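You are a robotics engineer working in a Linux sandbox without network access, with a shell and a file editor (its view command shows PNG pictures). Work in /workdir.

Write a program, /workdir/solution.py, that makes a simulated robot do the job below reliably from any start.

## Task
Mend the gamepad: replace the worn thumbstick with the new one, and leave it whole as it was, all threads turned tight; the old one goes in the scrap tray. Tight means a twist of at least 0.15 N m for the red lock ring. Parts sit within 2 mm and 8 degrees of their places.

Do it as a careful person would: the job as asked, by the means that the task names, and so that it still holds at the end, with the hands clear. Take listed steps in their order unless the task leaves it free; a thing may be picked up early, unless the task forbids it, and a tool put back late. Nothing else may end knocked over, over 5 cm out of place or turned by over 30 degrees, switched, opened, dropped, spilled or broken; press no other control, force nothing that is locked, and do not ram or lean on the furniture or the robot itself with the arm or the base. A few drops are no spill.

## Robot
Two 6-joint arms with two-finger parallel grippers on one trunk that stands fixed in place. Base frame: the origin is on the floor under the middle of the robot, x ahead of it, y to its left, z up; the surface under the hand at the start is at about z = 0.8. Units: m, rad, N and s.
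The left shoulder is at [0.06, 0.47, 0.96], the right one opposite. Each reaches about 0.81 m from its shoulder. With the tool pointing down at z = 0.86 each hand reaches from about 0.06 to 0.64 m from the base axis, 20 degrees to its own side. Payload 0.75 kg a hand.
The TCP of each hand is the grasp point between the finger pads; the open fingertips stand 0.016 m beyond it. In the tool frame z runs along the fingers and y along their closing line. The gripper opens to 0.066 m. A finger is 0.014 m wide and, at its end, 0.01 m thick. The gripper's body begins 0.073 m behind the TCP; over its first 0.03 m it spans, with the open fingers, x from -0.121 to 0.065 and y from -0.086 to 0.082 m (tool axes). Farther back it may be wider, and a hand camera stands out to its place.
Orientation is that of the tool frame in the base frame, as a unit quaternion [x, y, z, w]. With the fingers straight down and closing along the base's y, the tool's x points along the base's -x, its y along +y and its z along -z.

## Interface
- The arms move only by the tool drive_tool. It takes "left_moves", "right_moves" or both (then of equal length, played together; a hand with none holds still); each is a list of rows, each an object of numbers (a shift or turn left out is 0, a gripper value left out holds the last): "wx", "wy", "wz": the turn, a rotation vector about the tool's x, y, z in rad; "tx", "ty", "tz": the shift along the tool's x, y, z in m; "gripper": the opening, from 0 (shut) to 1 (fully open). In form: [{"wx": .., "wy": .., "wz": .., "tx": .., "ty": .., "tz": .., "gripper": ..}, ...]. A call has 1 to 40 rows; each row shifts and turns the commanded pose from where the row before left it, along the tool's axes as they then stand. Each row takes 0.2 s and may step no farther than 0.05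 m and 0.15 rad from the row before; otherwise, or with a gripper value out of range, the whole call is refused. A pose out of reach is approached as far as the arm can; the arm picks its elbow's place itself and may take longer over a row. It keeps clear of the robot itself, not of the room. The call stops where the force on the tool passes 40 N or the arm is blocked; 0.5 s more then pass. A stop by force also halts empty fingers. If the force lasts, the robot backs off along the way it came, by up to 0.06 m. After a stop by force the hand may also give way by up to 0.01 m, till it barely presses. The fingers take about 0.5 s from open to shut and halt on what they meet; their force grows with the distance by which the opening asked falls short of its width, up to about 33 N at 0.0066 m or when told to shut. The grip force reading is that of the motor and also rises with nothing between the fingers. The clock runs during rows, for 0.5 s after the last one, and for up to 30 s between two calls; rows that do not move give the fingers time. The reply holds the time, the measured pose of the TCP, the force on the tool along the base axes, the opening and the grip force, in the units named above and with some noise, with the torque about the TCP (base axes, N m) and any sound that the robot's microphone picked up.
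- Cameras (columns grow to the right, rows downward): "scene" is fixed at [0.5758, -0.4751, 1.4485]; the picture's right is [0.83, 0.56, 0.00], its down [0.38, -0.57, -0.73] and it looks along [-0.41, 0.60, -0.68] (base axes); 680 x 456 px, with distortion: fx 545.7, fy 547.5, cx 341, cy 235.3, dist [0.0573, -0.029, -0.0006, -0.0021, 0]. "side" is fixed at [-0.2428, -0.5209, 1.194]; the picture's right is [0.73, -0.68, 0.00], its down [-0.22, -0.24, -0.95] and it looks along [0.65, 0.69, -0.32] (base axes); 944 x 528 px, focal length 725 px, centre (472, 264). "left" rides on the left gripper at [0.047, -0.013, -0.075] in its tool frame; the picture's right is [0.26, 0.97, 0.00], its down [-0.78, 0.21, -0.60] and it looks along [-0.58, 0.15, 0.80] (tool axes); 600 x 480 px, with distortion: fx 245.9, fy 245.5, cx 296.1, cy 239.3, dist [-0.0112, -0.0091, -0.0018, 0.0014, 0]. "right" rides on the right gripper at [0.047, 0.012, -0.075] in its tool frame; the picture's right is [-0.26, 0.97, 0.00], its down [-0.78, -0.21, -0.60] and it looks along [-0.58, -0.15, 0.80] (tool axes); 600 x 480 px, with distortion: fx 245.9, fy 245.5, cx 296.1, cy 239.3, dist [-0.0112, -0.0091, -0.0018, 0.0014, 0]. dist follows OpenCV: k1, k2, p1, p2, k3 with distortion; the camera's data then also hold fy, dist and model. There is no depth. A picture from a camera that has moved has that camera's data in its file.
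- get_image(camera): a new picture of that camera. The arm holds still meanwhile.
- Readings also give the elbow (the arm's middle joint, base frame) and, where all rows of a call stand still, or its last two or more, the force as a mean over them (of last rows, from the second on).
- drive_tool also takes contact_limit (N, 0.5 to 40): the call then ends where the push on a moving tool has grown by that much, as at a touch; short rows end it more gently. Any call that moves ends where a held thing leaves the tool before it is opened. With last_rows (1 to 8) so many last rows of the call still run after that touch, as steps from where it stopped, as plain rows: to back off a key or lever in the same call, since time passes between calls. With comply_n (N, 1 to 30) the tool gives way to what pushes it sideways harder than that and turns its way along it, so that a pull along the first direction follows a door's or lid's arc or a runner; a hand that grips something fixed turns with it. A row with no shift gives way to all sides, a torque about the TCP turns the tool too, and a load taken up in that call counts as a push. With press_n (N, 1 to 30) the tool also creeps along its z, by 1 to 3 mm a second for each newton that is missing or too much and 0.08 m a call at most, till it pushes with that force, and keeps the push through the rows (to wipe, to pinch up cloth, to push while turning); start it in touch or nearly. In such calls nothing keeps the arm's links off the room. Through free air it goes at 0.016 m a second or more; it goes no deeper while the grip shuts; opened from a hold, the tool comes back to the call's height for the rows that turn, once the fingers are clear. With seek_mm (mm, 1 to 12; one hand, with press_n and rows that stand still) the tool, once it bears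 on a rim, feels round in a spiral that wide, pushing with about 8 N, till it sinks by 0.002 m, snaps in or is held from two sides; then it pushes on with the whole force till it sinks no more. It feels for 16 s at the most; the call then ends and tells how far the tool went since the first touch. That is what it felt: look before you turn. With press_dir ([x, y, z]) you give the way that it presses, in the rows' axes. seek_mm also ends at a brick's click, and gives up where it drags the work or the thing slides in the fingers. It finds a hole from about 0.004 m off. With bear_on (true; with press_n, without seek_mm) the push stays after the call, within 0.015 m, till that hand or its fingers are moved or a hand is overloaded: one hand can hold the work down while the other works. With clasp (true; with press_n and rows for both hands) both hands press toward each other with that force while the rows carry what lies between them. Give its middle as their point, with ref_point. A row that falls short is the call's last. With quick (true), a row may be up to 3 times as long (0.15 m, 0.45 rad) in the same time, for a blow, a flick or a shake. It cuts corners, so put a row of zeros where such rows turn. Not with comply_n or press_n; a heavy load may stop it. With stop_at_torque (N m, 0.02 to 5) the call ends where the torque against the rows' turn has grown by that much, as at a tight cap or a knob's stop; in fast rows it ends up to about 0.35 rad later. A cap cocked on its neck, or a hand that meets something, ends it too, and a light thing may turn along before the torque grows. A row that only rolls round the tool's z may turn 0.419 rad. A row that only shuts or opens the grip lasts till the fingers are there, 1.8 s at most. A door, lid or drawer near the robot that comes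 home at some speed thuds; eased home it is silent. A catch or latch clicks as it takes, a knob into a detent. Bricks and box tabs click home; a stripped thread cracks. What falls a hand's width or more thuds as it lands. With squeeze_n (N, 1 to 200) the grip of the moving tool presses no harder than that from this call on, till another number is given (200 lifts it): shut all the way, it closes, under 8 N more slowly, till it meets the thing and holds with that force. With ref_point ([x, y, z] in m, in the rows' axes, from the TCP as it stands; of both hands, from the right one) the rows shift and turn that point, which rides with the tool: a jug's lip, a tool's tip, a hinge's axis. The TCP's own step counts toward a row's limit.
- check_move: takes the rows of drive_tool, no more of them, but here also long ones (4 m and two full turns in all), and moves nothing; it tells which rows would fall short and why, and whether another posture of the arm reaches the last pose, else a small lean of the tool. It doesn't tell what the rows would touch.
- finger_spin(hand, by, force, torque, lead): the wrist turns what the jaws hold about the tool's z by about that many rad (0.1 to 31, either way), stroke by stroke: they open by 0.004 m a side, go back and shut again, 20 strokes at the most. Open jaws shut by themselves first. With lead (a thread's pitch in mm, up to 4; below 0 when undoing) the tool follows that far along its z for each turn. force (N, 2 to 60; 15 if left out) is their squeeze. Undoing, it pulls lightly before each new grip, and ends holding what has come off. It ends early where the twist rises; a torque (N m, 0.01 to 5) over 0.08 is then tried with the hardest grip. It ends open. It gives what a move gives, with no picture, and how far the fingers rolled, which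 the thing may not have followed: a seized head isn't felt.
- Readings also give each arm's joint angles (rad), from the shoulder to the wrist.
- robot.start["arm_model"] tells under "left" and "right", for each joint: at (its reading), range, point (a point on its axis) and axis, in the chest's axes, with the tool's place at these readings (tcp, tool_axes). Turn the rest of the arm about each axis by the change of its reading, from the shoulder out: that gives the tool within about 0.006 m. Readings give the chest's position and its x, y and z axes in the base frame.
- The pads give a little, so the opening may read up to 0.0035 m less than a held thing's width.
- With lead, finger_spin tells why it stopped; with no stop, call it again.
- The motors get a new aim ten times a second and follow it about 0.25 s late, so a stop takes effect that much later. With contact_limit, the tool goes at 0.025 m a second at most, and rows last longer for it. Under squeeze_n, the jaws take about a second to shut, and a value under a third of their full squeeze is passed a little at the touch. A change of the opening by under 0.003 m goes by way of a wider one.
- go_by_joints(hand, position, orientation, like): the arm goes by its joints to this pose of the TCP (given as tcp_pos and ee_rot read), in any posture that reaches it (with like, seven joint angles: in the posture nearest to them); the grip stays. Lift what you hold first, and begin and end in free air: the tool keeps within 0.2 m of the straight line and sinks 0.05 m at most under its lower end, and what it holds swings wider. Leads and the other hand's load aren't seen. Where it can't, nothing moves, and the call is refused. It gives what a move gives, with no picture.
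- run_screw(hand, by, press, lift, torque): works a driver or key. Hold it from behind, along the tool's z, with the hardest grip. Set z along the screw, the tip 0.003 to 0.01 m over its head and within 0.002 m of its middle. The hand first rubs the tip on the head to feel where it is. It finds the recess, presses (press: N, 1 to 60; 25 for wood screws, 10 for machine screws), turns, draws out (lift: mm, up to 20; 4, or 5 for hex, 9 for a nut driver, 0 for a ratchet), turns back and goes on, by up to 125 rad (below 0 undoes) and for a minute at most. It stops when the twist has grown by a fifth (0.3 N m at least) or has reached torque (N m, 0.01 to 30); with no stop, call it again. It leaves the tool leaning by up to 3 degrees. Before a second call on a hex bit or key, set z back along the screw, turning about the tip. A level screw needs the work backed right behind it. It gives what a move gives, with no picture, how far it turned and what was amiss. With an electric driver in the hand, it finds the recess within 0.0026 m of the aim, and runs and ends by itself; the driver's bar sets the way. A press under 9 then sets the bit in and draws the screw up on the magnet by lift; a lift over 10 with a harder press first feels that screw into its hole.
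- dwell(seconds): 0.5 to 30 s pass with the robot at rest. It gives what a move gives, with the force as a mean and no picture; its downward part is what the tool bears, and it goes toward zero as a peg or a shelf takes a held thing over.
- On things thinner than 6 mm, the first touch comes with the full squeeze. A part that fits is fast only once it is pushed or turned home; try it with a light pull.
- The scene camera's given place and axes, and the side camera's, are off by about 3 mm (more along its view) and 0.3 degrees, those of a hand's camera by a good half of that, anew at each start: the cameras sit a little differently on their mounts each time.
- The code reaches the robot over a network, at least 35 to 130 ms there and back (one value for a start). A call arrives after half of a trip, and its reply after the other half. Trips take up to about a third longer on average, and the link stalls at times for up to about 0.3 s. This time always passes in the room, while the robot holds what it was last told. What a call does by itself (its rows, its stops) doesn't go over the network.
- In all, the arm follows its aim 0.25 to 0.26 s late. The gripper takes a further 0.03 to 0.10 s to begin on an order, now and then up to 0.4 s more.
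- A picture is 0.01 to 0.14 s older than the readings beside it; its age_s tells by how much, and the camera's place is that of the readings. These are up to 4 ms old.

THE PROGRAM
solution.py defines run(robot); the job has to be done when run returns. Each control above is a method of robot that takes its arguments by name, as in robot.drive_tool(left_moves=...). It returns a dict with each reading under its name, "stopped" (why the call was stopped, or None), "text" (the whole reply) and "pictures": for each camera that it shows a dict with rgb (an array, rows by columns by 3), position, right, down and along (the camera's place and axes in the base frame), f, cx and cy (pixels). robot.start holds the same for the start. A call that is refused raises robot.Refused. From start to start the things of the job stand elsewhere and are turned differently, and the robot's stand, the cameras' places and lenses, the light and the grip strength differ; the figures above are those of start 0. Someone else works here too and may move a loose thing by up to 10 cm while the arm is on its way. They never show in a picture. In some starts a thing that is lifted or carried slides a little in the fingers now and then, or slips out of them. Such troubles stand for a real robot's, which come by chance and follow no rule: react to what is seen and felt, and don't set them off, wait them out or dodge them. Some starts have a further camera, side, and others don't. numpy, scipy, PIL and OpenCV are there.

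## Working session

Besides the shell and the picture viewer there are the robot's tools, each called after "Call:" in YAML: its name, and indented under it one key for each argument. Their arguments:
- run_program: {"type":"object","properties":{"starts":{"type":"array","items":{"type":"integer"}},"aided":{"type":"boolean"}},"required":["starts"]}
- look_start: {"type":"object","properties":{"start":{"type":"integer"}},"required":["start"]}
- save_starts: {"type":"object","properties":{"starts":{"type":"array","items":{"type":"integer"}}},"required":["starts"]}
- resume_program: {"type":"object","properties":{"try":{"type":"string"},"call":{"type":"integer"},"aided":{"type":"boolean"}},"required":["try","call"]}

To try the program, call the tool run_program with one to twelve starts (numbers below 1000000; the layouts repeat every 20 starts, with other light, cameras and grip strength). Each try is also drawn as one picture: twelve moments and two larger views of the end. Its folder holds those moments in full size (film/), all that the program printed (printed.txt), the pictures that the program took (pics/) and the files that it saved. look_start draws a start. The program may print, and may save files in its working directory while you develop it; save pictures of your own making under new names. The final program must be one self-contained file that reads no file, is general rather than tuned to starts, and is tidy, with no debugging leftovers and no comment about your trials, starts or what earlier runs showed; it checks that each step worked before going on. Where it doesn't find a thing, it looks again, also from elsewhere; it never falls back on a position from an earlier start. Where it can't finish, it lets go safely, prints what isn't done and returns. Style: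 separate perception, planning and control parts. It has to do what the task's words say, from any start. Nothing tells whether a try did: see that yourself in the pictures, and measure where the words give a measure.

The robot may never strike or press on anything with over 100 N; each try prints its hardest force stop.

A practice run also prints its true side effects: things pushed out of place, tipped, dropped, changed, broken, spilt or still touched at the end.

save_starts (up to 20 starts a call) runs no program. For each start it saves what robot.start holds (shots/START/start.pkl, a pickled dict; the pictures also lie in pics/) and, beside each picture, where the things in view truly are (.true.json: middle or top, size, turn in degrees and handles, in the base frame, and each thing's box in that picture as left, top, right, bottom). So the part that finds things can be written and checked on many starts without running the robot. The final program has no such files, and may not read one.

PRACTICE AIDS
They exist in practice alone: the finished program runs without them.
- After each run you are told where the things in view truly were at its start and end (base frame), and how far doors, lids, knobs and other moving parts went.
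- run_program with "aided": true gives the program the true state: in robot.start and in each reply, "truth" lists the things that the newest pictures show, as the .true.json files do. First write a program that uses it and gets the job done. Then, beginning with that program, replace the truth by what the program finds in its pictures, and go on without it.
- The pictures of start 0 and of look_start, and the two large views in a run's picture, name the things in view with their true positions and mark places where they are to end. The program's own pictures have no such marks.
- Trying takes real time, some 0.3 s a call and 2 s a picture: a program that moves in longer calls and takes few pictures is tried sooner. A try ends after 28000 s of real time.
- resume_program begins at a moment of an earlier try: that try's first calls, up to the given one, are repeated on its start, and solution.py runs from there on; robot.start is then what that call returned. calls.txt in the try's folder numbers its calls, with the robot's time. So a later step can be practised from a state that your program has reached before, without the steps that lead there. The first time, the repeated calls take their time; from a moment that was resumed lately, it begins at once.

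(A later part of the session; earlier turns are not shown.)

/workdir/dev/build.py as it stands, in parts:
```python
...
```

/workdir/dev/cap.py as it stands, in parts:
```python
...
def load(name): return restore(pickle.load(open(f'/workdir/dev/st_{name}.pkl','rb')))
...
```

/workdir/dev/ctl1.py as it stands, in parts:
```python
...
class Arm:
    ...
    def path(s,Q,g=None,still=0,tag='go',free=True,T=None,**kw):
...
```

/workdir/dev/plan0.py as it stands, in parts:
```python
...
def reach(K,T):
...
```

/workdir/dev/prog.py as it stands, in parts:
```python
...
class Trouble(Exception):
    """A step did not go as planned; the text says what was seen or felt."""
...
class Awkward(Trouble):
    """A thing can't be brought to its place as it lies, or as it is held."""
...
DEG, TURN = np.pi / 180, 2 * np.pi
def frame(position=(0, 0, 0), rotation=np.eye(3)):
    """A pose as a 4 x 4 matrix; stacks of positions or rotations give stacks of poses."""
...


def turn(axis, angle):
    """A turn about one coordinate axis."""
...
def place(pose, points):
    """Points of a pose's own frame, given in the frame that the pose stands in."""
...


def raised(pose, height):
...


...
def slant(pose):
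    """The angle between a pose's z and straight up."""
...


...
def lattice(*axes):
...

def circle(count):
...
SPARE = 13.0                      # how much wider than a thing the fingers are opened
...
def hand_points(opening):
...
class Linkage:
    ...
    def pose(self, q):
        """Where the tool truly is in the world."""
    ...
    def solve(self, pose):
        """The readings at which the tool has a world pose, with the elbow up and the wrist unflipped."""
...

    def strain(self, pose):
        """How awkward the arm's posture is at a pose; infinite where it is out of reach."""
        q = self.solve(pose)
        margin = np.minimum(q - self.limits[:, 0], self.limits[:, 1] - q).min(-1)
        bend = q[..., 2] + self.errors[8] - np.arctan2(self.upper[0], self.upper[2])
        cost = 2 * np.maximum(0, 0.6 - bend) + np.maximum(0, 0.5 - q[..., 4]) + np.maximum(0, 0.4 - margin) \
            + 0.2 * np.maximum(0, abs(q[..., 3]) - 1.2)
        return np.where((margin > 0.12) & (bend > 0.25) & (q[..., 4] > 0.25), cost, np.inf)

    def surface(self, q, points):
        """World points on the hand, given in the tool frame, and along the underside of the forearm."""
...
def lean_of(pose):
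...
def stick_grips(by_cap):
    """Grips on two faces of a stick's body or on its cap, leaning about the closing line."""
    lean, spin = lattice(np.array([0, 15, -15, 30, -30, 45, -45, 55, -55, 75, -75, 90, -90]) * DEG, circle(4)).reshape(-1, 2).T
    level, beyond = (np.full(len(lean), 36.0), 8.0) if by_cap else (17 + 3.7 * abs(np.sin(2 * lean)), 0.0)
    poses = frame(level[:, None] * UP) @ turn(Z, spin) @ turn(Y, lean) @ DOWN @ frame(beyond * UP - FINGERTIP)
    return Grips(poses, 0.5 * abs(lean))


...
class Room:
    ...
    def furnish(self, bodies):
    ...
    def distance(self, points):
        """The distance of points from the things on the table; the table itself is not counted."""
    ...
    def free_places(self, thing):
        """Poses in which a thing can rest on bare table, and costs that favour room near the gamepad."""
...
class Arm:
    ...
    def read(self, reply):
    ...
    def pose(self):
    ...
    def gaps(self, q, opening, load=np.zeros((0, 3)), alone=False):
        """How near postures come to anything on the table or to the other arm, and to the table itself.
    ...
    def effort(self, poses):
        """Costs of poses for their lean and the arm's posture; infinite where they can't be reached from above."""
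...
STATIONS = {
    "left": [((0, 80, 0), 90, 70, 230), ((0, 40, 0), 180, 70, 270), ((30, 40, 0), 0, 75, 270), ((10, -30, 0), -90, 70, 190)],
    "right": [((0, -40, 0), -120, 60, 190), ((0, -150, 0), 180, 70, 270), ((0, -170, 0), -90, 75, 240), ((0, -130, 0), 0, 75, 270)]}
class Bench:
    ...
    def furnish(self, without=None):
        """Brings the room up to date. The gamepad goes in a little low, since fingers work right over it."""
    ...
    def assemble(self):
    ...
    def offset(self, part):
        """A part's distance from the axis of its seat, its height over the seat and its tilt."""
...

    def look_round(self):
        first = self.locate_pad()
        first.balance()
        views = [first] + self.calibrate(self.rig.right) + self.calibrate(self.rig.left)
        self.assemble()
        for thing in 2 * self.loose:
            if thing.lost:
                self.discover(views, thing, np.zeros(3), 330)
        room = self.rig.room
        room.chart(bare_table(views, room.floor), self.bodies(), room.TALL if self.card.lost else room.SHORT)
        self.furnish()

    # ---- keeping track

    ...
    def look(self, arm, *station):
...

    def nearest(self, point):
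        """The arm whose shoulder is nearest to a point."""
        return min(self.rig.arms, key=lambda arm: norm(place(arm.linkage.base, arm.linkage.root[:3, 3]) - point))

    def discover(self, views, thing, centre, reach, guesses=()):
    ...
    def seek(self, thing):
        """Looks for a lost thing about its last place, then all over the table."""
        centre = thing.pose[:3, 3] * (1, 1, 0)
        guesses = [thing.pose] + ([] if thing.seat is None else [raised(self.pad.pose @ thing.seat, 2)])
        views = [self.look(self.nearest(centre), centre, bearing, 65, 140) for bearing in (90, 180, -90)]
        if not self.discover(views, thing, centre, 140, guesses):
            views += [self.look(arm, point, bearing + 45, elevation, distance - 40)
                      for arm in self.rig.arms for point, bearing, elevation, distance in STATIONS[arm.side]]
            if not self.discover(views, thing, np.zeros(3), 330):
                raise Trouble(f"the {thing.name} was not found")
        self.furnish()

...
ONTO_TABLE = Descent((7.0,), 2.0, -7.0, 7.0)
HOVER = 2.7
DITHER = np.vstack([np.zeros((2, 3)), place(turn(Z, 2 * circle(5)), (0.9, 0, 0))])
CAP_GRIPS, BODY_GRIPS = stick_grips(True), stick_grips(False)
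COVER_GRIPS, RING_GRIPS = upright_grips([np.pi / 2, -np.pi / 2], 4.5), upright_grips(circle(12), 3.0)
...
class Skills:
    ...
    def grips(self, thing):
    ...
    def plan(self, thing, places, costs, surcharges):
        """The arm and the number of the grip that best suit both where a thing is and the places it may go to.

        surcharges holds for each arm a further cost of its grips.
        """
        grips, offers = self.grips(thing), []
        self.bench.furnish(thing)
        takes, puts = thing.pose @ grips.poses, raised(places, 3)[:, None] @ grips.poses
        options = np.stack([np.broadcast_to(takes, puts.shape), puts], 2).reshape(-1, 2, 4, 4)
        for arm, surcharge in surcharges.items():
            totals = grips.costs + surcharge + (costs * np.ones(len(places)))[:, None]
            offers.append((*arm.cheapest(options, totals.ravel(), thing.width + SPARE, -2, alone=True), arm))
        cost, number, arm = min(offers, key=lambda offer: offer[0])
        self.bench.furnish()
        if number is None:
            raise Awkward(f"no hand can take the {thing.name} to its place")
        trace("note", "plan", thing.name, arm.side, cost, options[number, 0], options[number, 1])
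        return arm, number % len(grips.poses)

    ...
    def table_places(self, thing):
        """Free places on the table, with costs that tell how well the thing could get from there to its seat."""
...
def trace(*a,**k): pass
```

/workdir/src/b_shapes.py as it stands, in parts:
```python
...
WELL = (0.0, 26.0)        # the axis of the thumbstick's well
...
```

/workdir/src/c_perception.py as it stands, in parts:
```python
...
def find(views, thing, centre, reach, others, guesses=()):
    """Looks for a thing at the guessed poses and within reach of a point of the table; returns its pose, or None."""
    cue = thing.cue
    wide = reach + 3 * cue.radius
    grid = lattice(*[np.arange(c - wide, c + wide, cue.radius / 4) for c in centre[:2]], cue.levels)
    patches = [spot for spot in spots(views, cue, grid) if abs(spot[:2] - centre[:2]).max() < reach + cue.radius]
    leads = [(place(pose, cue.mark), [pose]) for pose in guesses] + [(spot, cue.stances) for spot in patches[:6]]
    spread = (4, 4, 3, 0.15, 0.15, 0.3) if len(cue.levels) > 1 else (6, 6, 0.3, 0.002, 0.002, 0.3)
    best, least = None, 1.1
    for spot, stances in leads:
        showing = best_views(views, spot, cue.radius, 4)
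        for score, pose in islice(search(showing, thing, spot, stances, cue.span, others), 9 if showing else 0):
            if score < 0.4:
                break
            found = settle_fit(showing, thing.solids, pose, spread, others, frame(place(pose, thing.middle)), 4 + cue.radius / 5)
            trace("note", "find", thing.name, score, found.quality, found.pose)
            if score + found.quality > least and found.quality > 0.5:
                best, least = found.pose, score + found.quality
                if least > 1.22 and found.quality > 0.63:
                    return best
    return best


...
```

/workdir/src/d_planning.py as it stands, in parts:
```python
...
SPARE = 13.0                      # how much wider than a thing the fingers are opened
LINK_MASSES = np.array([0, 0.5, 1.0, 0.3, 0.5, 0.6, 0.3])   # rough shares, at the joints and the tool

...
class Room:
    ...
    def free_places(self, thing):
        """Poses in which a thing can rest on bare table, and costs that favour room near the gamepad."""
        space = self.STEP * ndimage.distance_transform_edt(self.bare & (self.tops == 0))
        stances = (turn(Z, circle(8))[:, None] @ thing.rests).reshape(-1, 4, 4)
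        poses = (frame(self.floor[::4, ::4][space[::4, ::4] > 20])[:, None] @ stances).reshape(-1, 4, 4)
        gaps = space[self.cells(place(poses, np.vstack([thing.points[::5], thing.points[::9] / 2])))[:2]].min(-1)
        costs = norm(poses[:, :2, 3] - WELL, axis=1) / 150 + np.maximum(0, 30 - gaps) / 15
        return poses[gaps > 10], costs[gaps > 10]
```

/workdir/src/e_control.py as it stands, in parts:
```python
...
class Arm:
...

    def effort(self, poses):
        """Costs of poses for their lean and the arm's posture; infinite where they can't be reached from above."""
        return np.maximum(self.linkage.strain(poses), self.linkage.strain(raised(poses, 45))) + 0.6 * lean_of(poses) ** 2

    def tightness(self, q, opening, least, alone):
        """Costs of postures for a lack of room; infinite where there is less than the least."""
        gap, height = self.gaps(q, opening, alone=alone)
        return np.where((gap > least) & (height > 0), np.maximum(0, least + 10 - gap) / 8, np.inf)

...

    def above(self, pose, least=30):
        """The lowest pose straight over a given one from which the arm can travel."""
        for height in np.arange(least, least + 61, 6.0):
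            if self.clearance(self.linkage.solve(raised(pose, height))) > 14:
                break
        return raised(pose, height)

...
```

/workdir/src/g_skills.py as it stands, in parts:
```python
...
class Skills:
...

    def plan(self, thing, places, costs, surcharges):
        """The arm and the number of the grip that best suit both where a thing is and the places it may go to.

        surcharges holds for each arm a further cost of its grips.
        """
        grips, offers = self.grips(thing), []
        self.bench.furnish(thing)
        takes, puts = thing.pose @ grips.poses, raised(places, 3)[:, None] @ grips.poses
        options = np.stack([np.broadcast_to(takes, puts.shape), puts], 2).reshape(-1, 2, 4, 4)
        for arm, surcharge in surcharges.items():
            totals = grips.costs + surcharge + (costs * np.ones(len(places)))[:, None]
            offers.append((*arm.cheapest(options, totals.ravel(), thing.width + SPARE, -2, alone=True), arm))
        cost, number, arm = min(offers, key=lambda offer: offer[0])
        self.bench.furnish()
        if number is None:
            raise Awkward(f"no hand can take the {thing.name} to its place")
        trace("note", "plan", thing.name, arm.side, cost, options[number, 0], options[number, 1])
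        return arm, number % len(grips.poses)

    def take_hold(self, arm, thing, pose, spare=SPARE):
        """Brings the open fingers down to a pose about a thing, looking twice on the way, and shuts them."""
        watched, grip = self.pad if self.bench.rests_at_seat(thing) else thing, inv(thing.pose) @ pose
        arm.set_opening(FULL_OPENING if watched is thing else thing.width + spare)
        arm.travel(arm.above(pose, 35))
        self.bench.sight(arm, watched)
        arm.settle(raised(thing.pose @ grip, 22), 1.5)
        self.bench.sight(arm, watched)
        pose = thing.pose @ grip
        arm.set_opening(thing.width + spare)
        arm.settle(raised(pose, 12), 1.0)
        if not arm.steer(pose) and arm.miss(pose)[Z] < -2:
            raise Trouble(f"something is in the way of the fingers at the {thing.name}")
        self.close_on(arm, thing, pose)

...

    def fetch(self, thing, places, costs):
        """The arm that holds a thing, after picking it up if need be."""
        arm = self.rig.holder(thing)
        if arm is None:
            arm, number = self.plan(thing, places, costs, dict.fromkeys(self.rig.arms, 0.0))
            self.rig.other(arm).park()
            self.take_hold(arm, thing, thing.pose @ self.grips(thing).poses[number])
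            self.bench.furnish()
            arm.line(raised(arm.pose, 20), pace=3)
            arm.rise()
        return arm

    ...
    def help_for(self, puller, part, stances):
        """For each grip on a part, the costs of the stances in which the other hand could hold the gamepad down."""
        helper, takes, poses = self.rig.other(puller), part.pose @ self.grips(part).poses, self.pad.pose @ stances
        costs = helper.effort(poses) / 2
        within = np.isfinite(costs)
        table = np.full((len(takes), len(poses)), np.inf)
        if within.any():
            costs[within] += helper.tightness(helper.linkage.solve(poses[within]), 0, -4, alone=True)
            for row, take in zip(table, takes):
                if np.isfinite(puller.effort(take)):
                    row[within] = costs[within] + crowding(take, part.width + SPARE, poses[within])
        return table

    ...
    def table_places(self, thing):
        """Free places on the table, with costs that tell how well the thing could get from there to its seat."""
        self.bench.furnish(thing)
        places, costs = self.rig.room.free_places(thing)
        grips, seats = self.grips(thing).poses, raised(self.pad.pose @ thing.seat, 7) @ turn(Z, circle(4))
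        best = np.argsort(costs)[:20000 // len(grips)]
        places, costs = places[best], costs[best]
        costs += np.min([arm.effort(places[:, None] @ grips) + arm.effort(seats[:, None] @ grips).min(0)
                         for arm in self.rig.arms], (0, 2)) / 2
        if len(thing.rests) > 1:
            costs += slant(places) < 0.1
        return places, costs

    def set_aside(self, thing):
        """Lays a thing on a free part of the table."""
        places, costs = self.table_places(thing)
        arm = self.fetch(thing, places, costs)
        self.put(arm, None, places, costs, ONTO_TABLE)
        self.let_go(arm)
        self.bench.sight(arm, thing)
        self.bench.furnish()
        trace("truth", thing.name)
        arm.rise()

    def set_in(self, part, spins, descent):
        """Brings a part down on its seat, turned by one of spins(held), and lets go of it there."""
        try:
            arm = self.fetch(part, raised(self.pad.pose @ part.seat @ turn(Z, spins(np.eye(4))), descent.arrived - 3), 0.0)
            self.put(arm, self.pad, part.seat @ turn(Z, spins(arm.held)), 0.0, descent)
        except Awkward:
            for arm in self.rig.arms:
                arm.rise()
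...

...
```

```bash
cd /workdir && python - <<'E'
p='src/c_perception.py'; s=open(p).read()
s=s.replace('best, least = None, 1.1','best, least = None, 0.0').replace('least and found.quality > 0.5:','least and found.quality > 0.55:')
open(p,'w').write(s)

p='src/d_planning.py'; s=open(p).read()
s=s.replace('''    def strain(self, pose):
        """How awkward the arm's posture is at a pose; infinite where it is out of reach."""
        q = self.solve(pose)
        margin = np.minimum(q - self.limits[:, 0], self.limits[:, 1] - q).min(-1)
        bend = q[..., 2] + self.errors[8] - np.arctan2(self.upper[0], self.upper[2])
        cost = 2 * np.maximum(0, 0.6 - bend) + np.maximum(0, 0.5 - q[..., 4]) + np.maximum(0, 0.4 - margin) \\
            + 0.2 * np.maximum(0, abs(q[..., 3]) - 1.2)
        return np.where((margin > 0.12) & (bend > 0.25) & (q[..., 4] > 0.25), cost, np.inf)
''','''    def strain(self, pose, least_bend=0.25):
        """How awkward the arm's posture is at a pose; infinite where it is out of reach or the elbow too straight."""
        q = self.solve(pose)
        margin = np.minimum(q - self.limits[:, 0], self.limits[:, 1] - q).min(-1)
        bend = q[..., 2] + min(0, self.errors[8]) - np.arctan2(self.upper[0], self.upper[2])
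        cost = 8 * np.maximum(0, 0.75 - bend) ** 2 + np.maximum(0, 0.5 - q[..., 4]) + np.maximum(0, 0.4 - margin) \\
            + 0.2 * np.maximum(0, abs(q[..., 3]) - 1.2)
        return np.where((margin > 0.12) & (bend > least_bend) & (q[..., 4] > 0.25), cost, np.inf)
''')
s=s.replace('''    lean, spin = lattice(np.array([0, 15, -15, 30, -30, 45, -45, 55, -55, 75, -75, 90, -90]) * DEG, circle(4)).reshape(-1, 2).T
''','''    leans = np.array([15, 30, 45, 55, 75, 90, 105, 120]) * DEG
    lean, spin = lattice(np.r_[0, leans, -leans], circle(4)).reshape(-1, 2).T
''')
open(p,'w').write(s)

p='src/g_skills.py'; s=open(p).read()
s=s.replace('''            totals = grips.costs + surcharge + (costs * np.ones(len(places)))[:, None]
''','''            totals = grips.costs + surcharge + (costs * np.ones(len(places)))[:, None]
            totals[np.isinf(arm.linkage.strain(puts, FIRM_BEND))] = np.inf
''')
s=s.replace('''HOVER = 2.7
''','''HOVER = 2.7
FIRM_BEND = 0.5           # with a straighter elbow an arm can't set a thing down closely
''')
open(p,'w').write(s)

p='src/f_bench.py'; s=open(p).read()
s=s.replace('''        for thing in 2 * self.loose:
            if thing.lost:
                self.discover(views, thing, np.zeros(3), 330)
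        room = self.rig.room
''','''        if not self.discover_all(views):
            views += self.tour()
            self.discover_all(views)
        for thing in (self.tray, self.new):
            if thing.lost:
                raise Trouble(f"the {thing.name} was not found")
        room = self.rig.room
''')
s=s.replace('''    def look_round(self):''','''    def discover_all(self, views):
        """Looks for each loose thing in the views; one that another hid gets a second chance."""
        for thing in 2 * self.loose:
            if thing.lost:
                self.discover(views, thing, np.zeros(3), 330)
        return not any(thing.lost for thing in self.loose)

    def look_round(self):''')
s=s.replace('''    def nearest(self, point):''','''    def tour(self):
        """Views of the whole table from other places than the first ones."""
        return [self.look(arm, point, bearing + 45, elevation, distance - 40)
                for arm in self.rig.arms for point, bearing, elevation, distance in STATIONS[arm.side]]

    def nearest(self, point):''')
a=s.index('        guesses = [thing.pose] + '); b=s.index('        self.furnish()\n\n    def sight')
s=s[:a]+'''        over_seat = thing.seat is not None and self.offset(thing)[0] < 15
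        guesses = [thing.pose] + ([raised(self.pad.pose @ thing.seat, 2)] if over_seat else [])
        views = [self.look(self.nearest(centre), centre, bearing, 65, 140) for bearing in (90, 180, -90)]
        if not (self.discover(views, thing, centre, 140, guesses) or self.discover(views + self.tour(), thing, np.zeros(3), 330)):
            raise Trouble(f"the {thing.name} was not found")
'''+s[b:]
open(p,'w').write(s)
E
python dev/build.py lib; cat dev/fake.py | head -70; cat > dev/t7.py <<'E'
import sys; sys.path.insert(0,'/workdir/dev')
from cap import *
import prog
prog.trace=lambda k,*a: print('   ',*[f'{x[:3,3]} l{lean_of(x)/DEG:.0f}' if isinstance(x,np.ndarray) and x.shape==(4,4) else x for x in a]) if a[0]=='plan' else None
for name in ('102','119','s116'):
    J,V=load(name); b=J.bench; H=J.hands; T=b.new
    if name!='102':
        T.lost=True; print(b.discover(V[:8],T,np.zeros(3),330),place(T.pose,T.middle))
    if name=='s116': b.mounted=[]; b.assemble()
    for a in J.rig.arms: a.q=a.linkage.solve(a.resting)
    for what in ('in','aside'):
        t0=time.time()
        try:
            if what=='in': H.plan(T,raised(b.pad.pose@T.seat@turn(Z,circle(4)),6),0.0,dict.fromkeys(J.rig.arms,0.0))
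            else: H.plan(T,*H.table_places(T),dict.fromkeys(J.rig.arms,0.0))
        except Awkward as e: print(name,what,e)
        print(name,what,round(time.time()-t0,1))
E
python dev/t7.py
```

```text
"""planning-only dry run: ideal arms, perception replaced by truth"""
import sys,time; sys.path.insert(0,'/workdir/dev')
import build,pickle,json,numpy as np
def load(verbose=False):
    g={'__name__':'sol'}
    exec(compile(build.source()+'\n\ndef trace(*a): pass\n','sol','exec'),g); return g
def things(i):
    T={}
    import glob
    for f in glob.glob(f'/workdir/shots/{i}/pics/*.true.json'):
        d=json.load(open(f)); d=d if isinstance(d,list) else d.get('things',d)
        for t in d: T[t['name']]=t
    return T
def setup(g,i):
    from types import SimpleNamespace as NS
    G=NS(**g); st=pickle.load(open(f'/workdir/shots/{i}/start.pkl','rb')); T=things(i)
    G.Arm.fit_mount=lambda s,p: np.linalg.inv(s.linkage.read_pose(s.q))@G.camera_pose(p)
    job=G.Job(NS(start=st)); b=job.bench; rig=job.rig
    c=np.r_[T['black oval cover']['centre'][:2],.8]*1e3
    for a in rig.arms: a.linkage.base=G.frame(-c)
    def put(th,name,dz=None,dyaw=90):
        t=T[name]; R=G.turn(2,(t['yaw']+dyaw)*G.DEG)
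        p=np.array(t['centre'])*1e3-c
        if th is b.new and t['tilt']>5: R=G.turn(2,(t['yaw']+dyaw)*G.DEG)@G.turn(1,t['tilt']*G.DEG); th.pose=G.frame(p)@R@G.frame(-th.middle)
        else: th.pose=G.frame([p[0],p[1],max(0,p[2]-th.middle[2]) if th is b.new else 0])@R
        th.lost=False
    put(b.tray,'scrap tray');put(b.block,'spare part block');put(b.card,'repair card');put(b.new,'new thumbstick'); b.pad.lost=False
    b.assemble(); room=rig.room
    bare=(room.floor[...,0]>-130)&(room.floor[...,1]>-310)&(room.floor[...,0]<200)
    p=np.array(T['blue parts tray']['centre'])*1e3-c; bare&=np.linalg.norm(room.floor[...,:2]-p[:2],axis=-1)>35
    bare&=room.heights(b.bodies())==0
    room.chart(bare,b.bodies(),room.SHORT); b.furnish()
    return G,job
def patch(G,job,log):
    def follow(s,path,force=None,**o):
        path=np.array(path); load=G.place(s.held,s.thing.points) if s.thing and len(path)>6 and not o and abs(path[-1]-s.q)[:5].max()>.2 else np.zeros((0,3))
        gap,h=s.gaps(path,s.opening,load); bad=np.isinf(s.linkage.strain(s.linkage.pose(path))).any()
        if gap.min()<-2.5 or h.min()<0 or bad: log.append(f'   {s.side[0]} gap {gap.min():.0f} h {h.min():.0f} bad {bad} in {sys._getframe(2).f_code.co_name}/{sys._getframe(1).f_code.co_name}')
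        s.q=path[-1].copy()
        if o: s.n=getattr(s,'n',0)+1
        if o and s.n>=9: raise G.Stopped('torque')
    G.Arm.follow=follow
    G.Arm.set_opening=lambda s,w: setattr(s,'opening',min(w,66.3))
    def grip(s,t): s.opening=t.width; s.thing=t; s.held=np.linalg.inv(s.pose)@t.pose
    G.Arm.grip=grip; G.Bench.tray_is_filled=lambda s: s.approach(s.nearest(s.tray.pose[:3,3]),s.tray.pose[:3,3],180,80,130) or True; G.Rig.latched=True
    G.Arm.wring=lambda s,w: 1
    st=G.Arm.steer
    def steer(s,pose,way=-1,by_shoulder=False):
        if s.thing:
            low=G.place(pose@s.held,s.thing.points)[:,2].min()
            if low<0: pose=G.raised(pose,-low)
        s.line(pose); return True
    G.Arm.steer=steer
    def sight(s,arm,*th):
        if arm.thing: arm.thing.pose=arm.pose@arm.held
    G.Bench.sight=sight
    ph=G.Skills.push_home
    def push(s,part,*a): ph(s,part,*a); part.pose=s.pad.pose@part.seat; s.k=getattr(s,'k',0)+1; part.pose=G.raised(part.pose,7*(s.k==1)); return 7*(s.k==1)
    G.Skills.push_home=push
if __name__=='__main__':
    np.set_printoptions(precision=0,suppress=True)
    for i in map(int,sys.argv[1:]):
        g=load(); log=[]; t0=time.process_time()
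        def tr(kind,*a):
            if kind=='note' and a[0]=='plan': log.append(f'  plan {a[1]} {a[2]} {a[3]:.1f} lean {G.lean_of(a[4])*57.3:.0f}/{G.lean_of(a[5])*57.3:.0f} to {a[5][:3,3]}')
            if kind=='note' and a[0]=='hold': log.append(f'  hold {a[1]} lean {G.lean_of(a[2])*57.3:.0f} z {a[2][:3,2]*100} x {a[2][:3,0]*100} at {a[2][:3,3]}')
        g['trace']=tr
        G,job=setup(g,i); patch(G,job,log)
        try:
            for s in ('remove_cover','remove_ring','scrap_worn_stick','plug_in_new_stick','screw_ring_tight','press_cover_on'):
102 in no hand can take the new thumbstick to its place
102 in 1.5
102 aside no hand can take the new thumbstick to its place
102 aside 6.6
True [ -42.11 -100.5    15.78]
    plan new thumbstick left 1.8035046448363223 [-43.18 -97.68  32.04] l22 [ 9.23 26.   52.09] l30
119 in 1.6
    plan new thumbstick left 2.9249922754109448 [ -41.58 -104.35   31.89] l3 [ 66.   156.79  28.46] l35
119 aside 5.6
True [ -51.29 -185.78   10.45]
s116 in no hand can take the new thumbstick to its place
s116 in 1.1
s116 aside no hand can take the new thumbstick to its place
s116 aside 5.6
```

```bash
cd /workdir && cat > dev/t4.py <<'E'
import sys; sys.path.insert(0,'/workdir/dev')
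from cap import *
for name in ('102','s116'):
    J,V=load(name); b=J.bench; T=b.new
    if name!='102': T.lost=True; b.discover(V[:8],T,np.zeros(3),330); b.mounted=[]; b.assemble()
    print(name,[(t.name,t.lost) for t in b.loose])
    b.furnish(T); G=BODY_GRIPS.poses; P=T.pose@G
    for a in J.rig.arms:
        q=a.linkage.solve(P); e=a.effort(P); gap,h=a.gaps(q,T.width+SPARE,alone=True)
        for k in np.flatnonzero(np.isfinite(e)):
            pts=a.linkage.surface(q[k],hand_points(T.width+SPARE)); hand=hand_points(T.width+SPARE); al=np.full(len(pts),10.); al[:len(hand)]=np.clip((16-hand[:,2])/6,0,10)
            d=J.rig.room.distance(pts)-al; j=d.argmin()
            if h[k]>-3: print(a.side,k,f'g{BODY_GRIPS.costs[k]*2/DEG:.0f} lean{lean_of(P[k])/DEG:.0f} e{e[k]:.1f} gap{gap[k]:.1f} h{h[k]:.1f}',pts[j],hand[j] if j<len(hand) else 'arm')
    pl,c=J.hands.table_places(T); print(len(pl),np.isfinite(c).sum(),np.unique(pl[:,:2,3].round(-1),axis=0).tolist(),(slant(pl)<.1).sum())
E
python dev/t4.py
```

```text
102 [('repair card', False), ('scrap tray', False), ('block', False), ('new thumbstick', False), ('cover', False), ('lock ring', False)]
left 18 g55 lean35 e1.3 gap-11.5 h6.8 [  90.53 -197.21   90.23] [ -7.2  76.  -72. ]
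left 22 g75 lean15 e1.5 gap-11.5 h8.5 [  87.98 -198.96   92.3 ] [ 21.6  76.  -72. ]
left 48 g55 lean35 e1.4 gap-11.5 h6.8 [  85.71 -139.11   69.03] [-21.6  -25.33 -72.  ]
left 52 g75 lean15 e1.6 gap-11.5 h8.5 [  85.54 -159.5    86.32] [-36.   -42.22 -72.  ]
right 22 g75 lean15 e0.2 gap-11.5 h8.5 [  88.   -198.97   92.3 ] [ 21.6  76.  -72. ]
right 26 g90 lean1 e0.1 gap-3.0 h9.8 [  80.01 -204.42   99.9 ] [ 36.  76. -72.]
right 30 g105 lean16 e0.0 gap4.4 h8.4 [  -8.45 -147.25   12.4 ] [ -5.   -23.25  11.  ]
right 34 g120 lean31 e0.3 gap2.3 h7.1 [ -15.38 -147.18   15.16] [ -8.   -27.25   3.  ]
right 52 g75 lean15 e0.0 gap-11.5 h8.5 [  85.56 -159.51   86.32] [-36.   -42.22 -72.  ]
right 56 g90 lean1 e0.0 gap-8.5 h9.8 [  85.74 -200.39   99.96] [-36. -76. -72.]
right 60 g105 lean16 e0.0 gap4.4 h8.4 [  -7.67 -146.69   12.67] [11.   23.25 11.  ]
right 64 g120 lean31 e0.3 gap2.3 h7.1 [ -13.98 -146.17   16.17] [13.   27.25  3.  ]
294 294 [[20.0, 140.0], [30.0, 120.0], [30.0, 140.0], [30.0, 150.0], [40.0, 120.0], [40.0, 140.0], [40.0, 150.0], [50.0, 120.0], [50.0, 140.0], [50.0, 150.0], [60.0, 120.0], [60.0, 140.0], [60.0, 150.0], [70.0, 120.0], [70.0, 130.0], [70.0, 140.0], [70.0, 150.0], [80.0, 120.0], [80.0, 130.0], [80.0, 140.0], [80.0, 150.0], [90.0, 110.0], [90.0, 120.0], [90.0, 130.0], [90.0, 140.0], [100.0, -50.0], [100.0, 110.0], [100.0, 120.0], [100.0, 130.0], [110.0, -70.0], [110.0, -50.0], [110.0, 110.0], [110.0, 120.0], [110.0, 130.0], [120.0, -50.0], [120.0, 110.0]] 79
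s116 [('repair card', False), ('scrap tray', False), ('block', True), ('new thumbstick', False)]
left 26 g90 lean7 e0.1 gap-5.2 h7.9 [ -30.48 -172.46   32.36] [-12.   -16.25  -6.  ]
left 30 g105 lean20 e0.1 gap-7.8 h6.7 [ -25.94 -159.28   40.4 ] [-18.   -16.25 -22.  ]
left 34 g120 lean35 e0.2 gap-11.5 h5.5 [ -3.32 -41.02  27.47] [-112.      8.33  -85.  ]
left 56 g90 lean7 e0.1 gap-3.8 h7.9 [ -34.57 -179.91   43.01] [  9.75  16.25 -16.  ]
left 60 g105 lean20 e0.1 gap-6.8 h6.7 [ -29.66 -169.09   37.76] [ 16.    16.25 -16.  ]
left 64 g120 lean35 e0.2 gap-10.7 h5.5 [ -18.   -139.66   40.49] [ 33.    16.25 -39.  ]
right 18 g55 lean31 e0.4 gap-2.2 h5.8 [ -37.99 -189.32   38.71] [-12.   -16.25  -6.  ]
right 22 g75 lean12 e0.0 gap-2.2 h7.5 [ -35.18 -183.2    35.5 ] [ -8.   -16.25  -6.  ]
right 26 g90 lean7 e0.0 gap-5.2 h7.9 [ -30.5  -172.44   32.36] [-12.   -16.25  -6.  ]
right 30 g105 lean20 e1.3 gap-7.8 h6.7 [ -25.96 -159.25   40.4 ] [-18.   -16.25 -22.  ]
right 52 g75 lean12 e0.3 gap-2.2 h7.5 [ -35.89 -185.03   35.14] [13.   16.25 -6.  ]
294 294 [[-60.0, 120.0], [-40.0, 120.0], [-40.0, 130.0], [-30.0, 120.0], [-30.0, 130.0], [-30.0, 140.0], [-20.0, 120.0], [-20.0, 130.0], [-20.0, 140.0], [-10.0, 120.0], [-10.0, 130.0], [-10.0, 140.0], [0.0, 120.0], [0.0, 140.0], [10.0, 120.0], [10.0, 130.0], [10.0, 140.0], [20.0, 120.0], [20.0, 130.0], [20.0, 140.0], [30.0, 120.0], [30.0, 130.0], [30.0, 140.0], [40.0, 120.0], [40.0, 130.0], [50.0, 120.0], [60.0, 120.0], [100.0, -30.0], [100.0, -20.0], [100.0, -10.0], [100.0, -0.0], [100.0, 10.0], [100.0, 20.0], [100.0, 30.0], [110.0, -10.0], [110.0, 0.0], [110.0, 10.0], [110.0, 20.0], [110.0, 30.0], [110.0, 40.0]] 45
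```

```bash
cd /workdir && python - <<'E'
p='src/g_skills.py'; s=open(p).read()
s=s.replace('''        best = np.argsort(costs)[:20000 // len(grips)]
        places, costs = places[best], costs[best]
        costs += np.min([arm.effort(places[:, None] @ grips) + arm.effort(seats[:, None] @ grips).min(0)
                         for arm in self.rig.arms], (0, 2)) / 2
''','''        some = np.argsort(costs)[np.unique(np.geomspace(1, len(costs), 700).astype(int)) - 1]
        places, costs = places[some], costs[some]
        costs += np.min([arm.effort(places[:, None] @ grips) + arm.effort(seats[:, None] @ grips, FIRM_BEND).min(0)
                         for arm in self.rig.arms], (0, 2)) / 2
''')
s=s.replace('''            totals[np.isinf(arm.linkage.strain(puts, FIRM_BEND))] = np.inf
''','''            totals[np.isinf(arm.effort(puts, FIRM_BEND))] = np.inf
''')
open(p,'w').write(s)
p='src/e_control.py'; s=open(p).read()
s=s.replace('''    def effort(self, poses):
        """Costs of poses for their lean and the arm's posture; infinite where they can't be reached from above."""
        return np.maximum(self.linkage.strain(poses), self.linkage.strain(raised(poses, 45))) + 0.6 * lean_of(poses) ** 2
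''','''    def effort(self, poses, least_bend=0.25):
        """Costs of poses for their lean and the arm's posture; infinite where they can't be reached from above."""
        costs, upright = np.full(poses.shape[:-2], np.inf), lean_of(poses) < 80 * DEG
        poses = poses[upright]
        strain = np.maximum(self.linkage.strain(poses, least_bend), self.linkage.strain(raised(poses, 45)))
        costs[upright] = strain + 0.6 * lean_of(poses) ** 2
        return costs
''')
open(p,'w').write(s)
p='src/d_planning.py'; s=open(p).read()
open(p,'w').write(s)
E
python dev/build.py lib; python dev/t7.py; (python dev/fake.py 2 16 19 > /tmp/f1 2>&1 & python dev/fake.py 3 14 11 12 > /tmp/f2 2>&1; wait); cat /tmp/f1 /tmp/f2 | cut -c1-120
```

```text
102 in no hand can take the new thumbstick to its place
102 in 1.8
102 aside no hand can take the new thumbstick to its place
102 aside 5.0
True [ -42.11 -100.5    15.78]
    plan new thumbstick left 1.8035046448363223 [-43.18 -97.68  32.04] l22 [ 9.23 26.   52.09] l30
119 in 1.4
    plan new thumbstick left 2.9249922754109448 [ -41.58 -104.35   31.89] l3 [ 66.   156.79  28.46] l35
119 aside 5.5
True [ -51.29 -185.78   10.45]
s116 in no hand can take the new thumbstick to its place
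s116 in 0.7
s116 aside no hand can take the new thumbstick to its place
s116 aside 4.0
layout 2 cpu 38
  plan cover left 2.9 lean 0/0 to [114. 150.  24.]
  hold right lean 55 z [  0.  82. -57.] x [ 50. -50. -71.] at [-29. -72.  46.]
  plan worn thumbstick right 2.5 lean 30/30 to [ -31. -249.   52.]
  hold left lean 40 z [ -0. -64. -77.] x [ 50. -66.  56.] at [-29.  74.  44.]
   r gap -3 h 44 bad False in draw_out/line
  plan new thumbstick right 3.3 lean 35/55 to [-0. 15. 58.]
   r gap -5 h 28 bad False in steer/line
   r gap -5 h 28 bad False in release/relax
  plan lock ring left 0.1 lean 0/0 to [ 0. 26. 54.]
  plan cover left 0.5 lean 0/0 to [ 0.  0. 57.]
layout 16 cpu 36
  plan cover left 2.6 lean 0/0 to [ -6. 150.  24.]
  hold right lean 55 z [  0.  82. -57.] x [ 50. -50. -71.] at [-29. -72.  46.]
  plan worn thumbstick left 4.4 lean 30/30 to [ -31. -249.   52.]
  hold right lean 48 z [ 37.  64. -67.] x [ 92. -14.  37.] at [-27.  -9.  43.]
   l gap -3 h 44 bad False in draw_out/line
  plan new thumbstick left 2.6 lean 15/15 to [ 90. 192.  28.]
  AWK plug_in_new_stick no hand can take the new thumbstick to its place
  plan new thumbstick left 1.5 lean 35/55 to [-11.  26.  58.]
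  plan lock ring left 0.5 lean 0/0 to [ 0. 26. 54.]
  plan cover left 0.1 lean 0/0 to [ 0.  0. 57.]
layout 19 cpu 34
  plan cover left 3.3 lean 0/0 to [ -6. 150.  24.]
  hold right lean 55 z [  0.  82. -57.] x [ 50. -50. -71.] at [-29. -72.  46.]
   r gap -5 h 17 bad False in steer/line
   r gap -5 h 17 bad False in press/line
  plan worn thumbstick right 2.3 lean 30/30 to [ -31. -249.   52.]
  hold left lean 48 z [  0. -74. -67.] x [-100.   -0.   -0.] at [-24.  73.  43.]
   r gap -3 h 44 bad False in draw_out/line
  plan new thumbstick right 1.6 lean 26/30 to [-0. 15. 57.]
  plan lock ring left 0.1 lean 0/0 to [ 0. 26. 54.]
  plan cover left 0.1 lean 0/0 to [ 0.  0. 57.]
layout 3 cpu 28
  plan cover left 4.5 lean 0/0 to [ -6. 150.  24.]
  hold right lean 55 z [ 71.  41. -57.] x [-50. -29. -82.] at [-37. -67.  45.]
  plan worn thumbstick left 4.9 lean 30/30 to [ -31. -247.   52.]
  hold right lean 48 z [ 37.  64. -67.] x [ 87. -50.   0.] at [-27.  -8.  43.]
   l gap -3 h 44 bad False in draw_out/line
  plan new thumbstick left 0.1 lean 0/0 to [-0. 22. 58.]
  plan lock ring left 0.1 lean 0/0 to [ 0. 26. 54.]
  plan cover left 0.1 lean 0/0 to [ 0.  0. 57.]
layout 14 cpu 27
  plan cover left 2.8 lean 0/0 to [114. 150.  24.]
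  hold right lean 55 z [  0.  82. -57.] x [ 50. -50. -71.] at [-29. -72.  46.]
  plan worn thumbstick left 4.3 lean 30/30 to [ -31. -241.   48.]
  hold right lean 48 z [ 37.  64. -67.] x [-92.  14. -37.] at [-21. -10.  45.]
   l gap -3 h 44 bad False in draw_out/line
  plan new thumbstick left 0.1 lean 0/0 to [ 3. 26. 58.]
  plan lock ring left 0.1 lean 0/0 to [ 0. 26. 54.]
  plan cover left 0.3 lean 0/0 to [ 0.  0. 57.]
layout 11 cpu 29
  plan cover left 2.5 lean 0/0 to [ -6. 150.  24.]
  hold right lean 55 z [  0.  82. -57.] x [ 50. -50. -71.] at [-29. -72.  46.]
  plan worn thumbstick right 2.8 lean 45/25 to [ -30. -249.   49.]
  hold left lean 40 z [  0. -64. -77.] x [-100.   -0.   -0.] at [-24.  71.  45.]
   r gap -3 h 28 bad False in draw_out/line
  plan new thumbstick left 0.8 lean 30/30 to [ 0. 37. 57.]
  plan lock ring left 0.1 lean 0/0 to [ 0. 26. 54.]
  plan cover left 0.1 lean 0/0 to [ 0.  0. 57.]
layout 12 cpu 43
  plan cover left 2.8 lean 0/0 to [-18. 174.  24.]
  hold right lean 55 z [  0.  82. -57.] x [ 50. -50. -71.] at [-29. -72.  46.]
   r gap 1 h 17 bad True in steer/line
   r gap 1 h 17 bad True in press/line
  plan worn thumbstick right 2.2 lean 30/30 to [ -31. -249.   52.]
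  hold left lean 48 z [  0. -74. -67.] x [-100.   -0.   -0.] at [-24.  73.  43.]
   r gap -3 h 44 bad False in draw_out/line
  plan new thumbstick right 0.3 lean 15/15 to [-0. 25. 60.]
  plan lock ring left 0.1 lean 0/0 to [ 0. 26. 54.]
  plan cover left 0.1 lean 0/0 to [ 0.  0. 57.]
```

```bash
cd /workdir && python - <<'E'
p='src/g_skills.py'; s=open(p).read()
a=s.index('        grips, offers = self.grips(thing), []'); b=s.index('    def take_hold(')
s=s[:a]+'''        grips, opening, offers = self.grips(thing), thing.width + SPARE, []
        self.bench.furnish(thing)
        for arm, surcharge in surcharges.items():
            takes = thing.pose @ grips.poses
            own = grips.costs + surcharge + arm.effort(takes) + arm.tightness(takes, opening, -2, alone=True)
            for number in np.argsort(own)[:min(10, np.isfinite(own).sum())]:
                puts = raised(places, 3) @ grips.poses[number]
                cost, best = arm.cheapest(puts, costs + own[number], takes[number], opening, -2, FIRM_BEND, alone=True)
                offers.append((cost + arm.detour(takes[number], arm.pose), arm, number, best))
        self.bench.furnish()
        cost, arm, number, best = min(offers, key=lambda offer: offer[0], default=(np.inf, None, None, None))
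        if np.isinf(cost):
            raise Awkward(f"no hand can take the {thing.name} to its place")
        trace("note", "plan", thing.name, arm.side, cost, takes[number], places[best] @ grips.poses[number])
        return arm, number

'''+s[b:]
s=s.replace('''        some = np.argsort(costs)[np.unique(np.geomspace(1, len(costs), 700).astype(int)) - 1]
''','''        some = np.argsort(costs)[np.unique(np.geomspace(1, len(costs), 800 * len(thing.rests)).astype(int)) - 1]
''')
s=s.replace('''        if within.any():
            costs[within] += helper.tightness(helper.linkage.solve(poses[within]), 0, -4, alone=True)
''','''        if within.any():
            costs[within] += helper.tightness(poses[within], 0, -4, alone=True)
''')
open(p,'w').write(s)
p='src/e_control.py'; s=open(p).read()
a=s.index('    def tightness('); b=s.index('    def above(')
s=s[:a]+'''    def detour(self, poses, start):
        """Costs of poses for how far the joints have to turn from another."""
        return 0.05 * abs(self.linkage.solve(poses) - self.linkage.solve(start)).max(-1)

    def tightness(self, poses, opening, least, alone):
        """Costs of poses for a lack of room; infinite where there is less than the least."""
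        gap, height = self.gaps(self.linkage.solve(poses), opening, alone=alone)
        return np.where((gap > least) & (height > 0), np.maximum(0, least + 10 - gap) / 8, np.inf)

    def cheapest(self, poses, costs, start, opening, least, least_bend=0.25, alone=False):
        """The cost and the number of the best pose that is within reach and clear."""
        costs = costs + self.effort(poses, least_bend)
        order, best = np.argsort(costs), (np.inf, None)
        for chunk in np.array_split(order, len(order) // 60 + 1):
            if costs[chunk[0]] >= best[0]:
                break
            totals = costs[chunk] + self.detour(poses[chunk], start) + self.tightness(poses[chunk], opening, least, alone)
            best = min(best, (totals.min(), chunk[totals.argmin()]), key=lambda item: item[0])
        return best

    def choose(self, poses, costs, opening, least=0.0):
        number = self.cheapest(poses, costs, self.pose, opening, least)[1]
        if number is None:
            raise Awkward(f"the {self.side} arm has no clear way to the place")
        return number

'''+s[b:]
open(p,'w').write(s)
p='src/d_planning.py'; s=open(p).read()
s=s.replace('''self.floor[::4, ::4][space[::4, ::4] > 20]''','''self.floor[::4, ::4][(space > 20)[::4, ::4]]''')
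s=s.replace('''        return poses[gaps > 10], costs[gaps > 10]''','''        return poses[gaps > 10], costs[gaps > 10]''')
open(p,'w').write(s)
E
python dev/build.py lib; sed -i "s/if name=='s116': b.mounted=\[\]; b.assemble()/if name=='s116': b.mounted=[]; b.assemble(); b.discover(V[:8],b.block,np.zeros(3),330); r=J.rig.room; r.chart(bare_table(V[:8],r.floor),b.bodies(),42)/" dev/t7.py; python dev/t7.py
```

```text
102 in no hand can take the new thumbstick to its place
102 in 1.5
102 aside no hand can take the new thumbstick to its place
102 aside 3.1
True [ -42.11 -100.5    15.78]
    plan new thumbstick left 1.8035046449882701 [-43.18 -97.68  32.04] l22 [ 9.23 26.   49.09] l30
119 in 1.5
    plan new thumbstick left 2.9249922755628925 [ -41.58 -104.35   31.89] l3 [ 66.   156.79  25.46] l35
119 aside 3.6
True [ -51.29 -185.78   10.45]
s116 in no hand can take the new thumbstick to its place
s116 in 0.7
    plan new thumbstick left 2.1736394122047265 [ -49.71 -178.08   25.83] l7 [ -6.   143.5   26.35] l0
s116 aside 2.9
```

```bash
cd /workdir && cat > dev/t8.py <<'E'
import sys; sys.path.insert(0,'/workdir/dev')
from cap import *
J,V=load('102'); b=J.bench; T=b.new; a=J.rig.right; b.furnish(T)
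pl,c=J.rig.room.free_places(T); print(len(pl)); pl2,c2=J.hands.table_places(T); print(len(pl2),np.isfinite(c2).sum())
for k in (30,34,60,64):
    for P,C in ((pl,c),(pl2,c2)):
        puts=raised(P,3)@BODY_GRIPS.poses[k]; e=a.effort(puts,.5); ok=np.flatnonzero(np.isfinite(e))
        t=a.tightness(puts[ok],32.5,-2,True) if len(ok) else np.zeros(0)
        good=ok[np.isfinite(t)]
        print(k,len(ok),len(good),np.isfinite(C[good]).sum(),np.unique(place(P[good],T.middle)[:,:2].round(-1),axis=0).tolist()[:12])
E
python dev/t8.py
```

```text
23483
2018 1763
30 186 16 16 [[10.0, -150.0], [10.0, -140.0], [10.0, -130.0], [160.0, -310.0], [160.0, -290.0], [160.0, -280.0], [160.0, -270.0], [170.0, -290.0], [170.0, -280.0], [190.0, -290.0], [190.0, -130.0], [190.0, -110.0]]
30 6 0 0 []
34 240 8 8 [[10.0, -150.0], [100.0, -40.0], [150.0, -290.0], [160.0, -290.0], [170.0, -290.0], [170.0, -280.0], [190.0, -290.0]]
34 15 0 0 []
60 204 13 13 [[10.0, -140.0], [10.0, -130.0], [160.0, -310.0], [160.0, -290.0], [160.0, -280.0], [160.0, -270.0], [170.0, -290.0], [190.0, -310.0], [190.0, -290.0], [190.0, -130.0], [190.0, -110.0], [190.0, -100.0]]
60 5 1 0 [[190.0, -100.0]]
64 303 26 26 [[10.0, -150.0], [100.0, -40.0], [150.0, -290.0], [160.0, -290.0], [170.0, -290.0], [170.0, -280.0], [170.0, -30.0], [170.0, -20.0], [190.0, -290.0], [190.0, -90.0], [190.0, -80.0], [190.0, -70.0]]
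64 21 1 0 [[210.0, -90.0]]
```

```bash
cd /workdir && python - <<'E'
p='src/g_skills.py'; s=open(p).read()
a=s.index('        grips, seats = self.grips(thing).poses, raised('); b=s.index('    def set_aside(')
s=s[:a]+'''        seats, onward = raised(self.pad.pose @ thing.seat, 7) @ turn(Z, circle(4)), np.full(len(places), 12.0)
        for arm, grip in product(self.rig.arms, self.grips(thing).poses):
            at_seat = arm.effort(seats @ grip, FIRM_BEND).min()
            open_ = onward > at_seat + 0.2
            onward[open_] = np.minimum(onward[open_], at_seat + arm.effort(places[open_] @ grip))
        toppling = (slant(places) < 0.1) * (len(thing.rests) > 1)
        return places, costs + onward / 2 + toppling

'''+s[b:]
s=s.replace('''    def plan(self, thing, places, costs, surcharges):''','''    def plan(self, thing, places, costs, surcharges, least_bend=LEAST_BEND):''')
s=s.replace('takes[number], opening, -2, FIRM_BEND, alone=True)','takes[number], opening, -2, least_bend, alone=True)')
s=s.replace('''    def fetch(self, thing, places, costs):''','''    def fetch(self, thing, places, costs, least_bend=LEAST_BEND):''')
s=s.replace('dict.fromkeys(self.rig.arms, 0.0))','dict.fromkeys(self.rig.arms, 0.0), least_bend)')
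s=s.replace('descent.arrived - 3), 0.0)','descent.arrived - 3), 0.0, FIRM_BEND)')
s=s.replace('''FIRM_BEND = 0.5           # with a straighter elbow an arm can't set a thing down closely
''','')
open(p,'w').write(s)
p='src/d_planning.py'; s=open(p).read()
s=s.replace('''LINK_MASSES =''','''LEAST_BEND, FIRM_BEND = 0.25, 0.5  # of the elbow: for any move, and for close work
LINK_MASSES =''')
s=s.replace('least_bend=0.25','least_bend=LEAST_BEND')
s=s.replace('''        poses = (frame(self.floor[::4, ::4][(space > 20)[::4, ::4]])[:, None] @ stances).reshape(-1, 4, 4)''','''        near = (space > 20) & (norm(self.floor[..., :2] - WELL, axis=-1) < 240)
        poses = (frame(self.floor[::5, ::5][near[::5, ::5]])[:, None] @ stances).reshape(-1, 4, 4)''')
open(p,'w').write(s)
p='src/e_control.py'; s=open(p).read()
s=s.replace('least_bend=0.25','least_bend=LEAST_BEND')
open(p,'w').write(s)
E
python dev/build.py lib; sed -i "s/0.0,dict.fromkeys(J.rig.arms,0.0))/0.0,dict.fromkeys(J.rig.arms,0.0),FIRM_BEND)/" dev/t7.py; python dev/t7.py;  sed -i 's/a.effort(puts,.5)/a.effort(puts)/' dev/t8.py; python dev/t8.py | awk 'NR%2==1'
```

```text
102 in no hand can take the new thumbstick to its place
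102 in 1.6
    plan new thumbstick right 5.343051728166186 [   9.5  -162.73   25.85] l31 [180.   -94.76  25.96] l30
102 aside 3.7
True [ -42.11 -100.5    15.78]
    plan new thumbstick left 1.8035046449882701 [-43.18 -97.68  32.04] l22 [ 9.23 26.   49.09] l30
119 in 2.0
    plan new thumbstick left 3.1299420575691537 [ -41.58 -104.35   31.89] l3 [ 75.   186.79  25.46] l35
119 aside 6.1
True [ -51.29 -185.78   10.45]
s116 in no hand can take the new thumbstick to its place
s116 in 0.7
    plan new thumbstick left 2.172845186987506 [ -49.71 -178.08   25.83] l7 [ -0.   143.5   26.35] l0
s116 aside 3.3
6643
30 47 2 2 [[180.0, -120.0], [180.0, -100.0]]
34 84 1 1 [[180.0, -80.0]]
60 63 3 3 [[180.0, -120.0], [180.0, -100.0], [200.0, -100.0]]
64 107 17 17 [[100.0, -40.0], [180.0, -90.0], [180.0, -80.0], [180.0, -60.0], [180.0, -30.0], [180.0, -20.0], [200.0, -90.0], [200.0, -80.0], [200.0, -40.0], [200.0, -30.0], [210.0, -90.0], [210.0, -80.0]]
```

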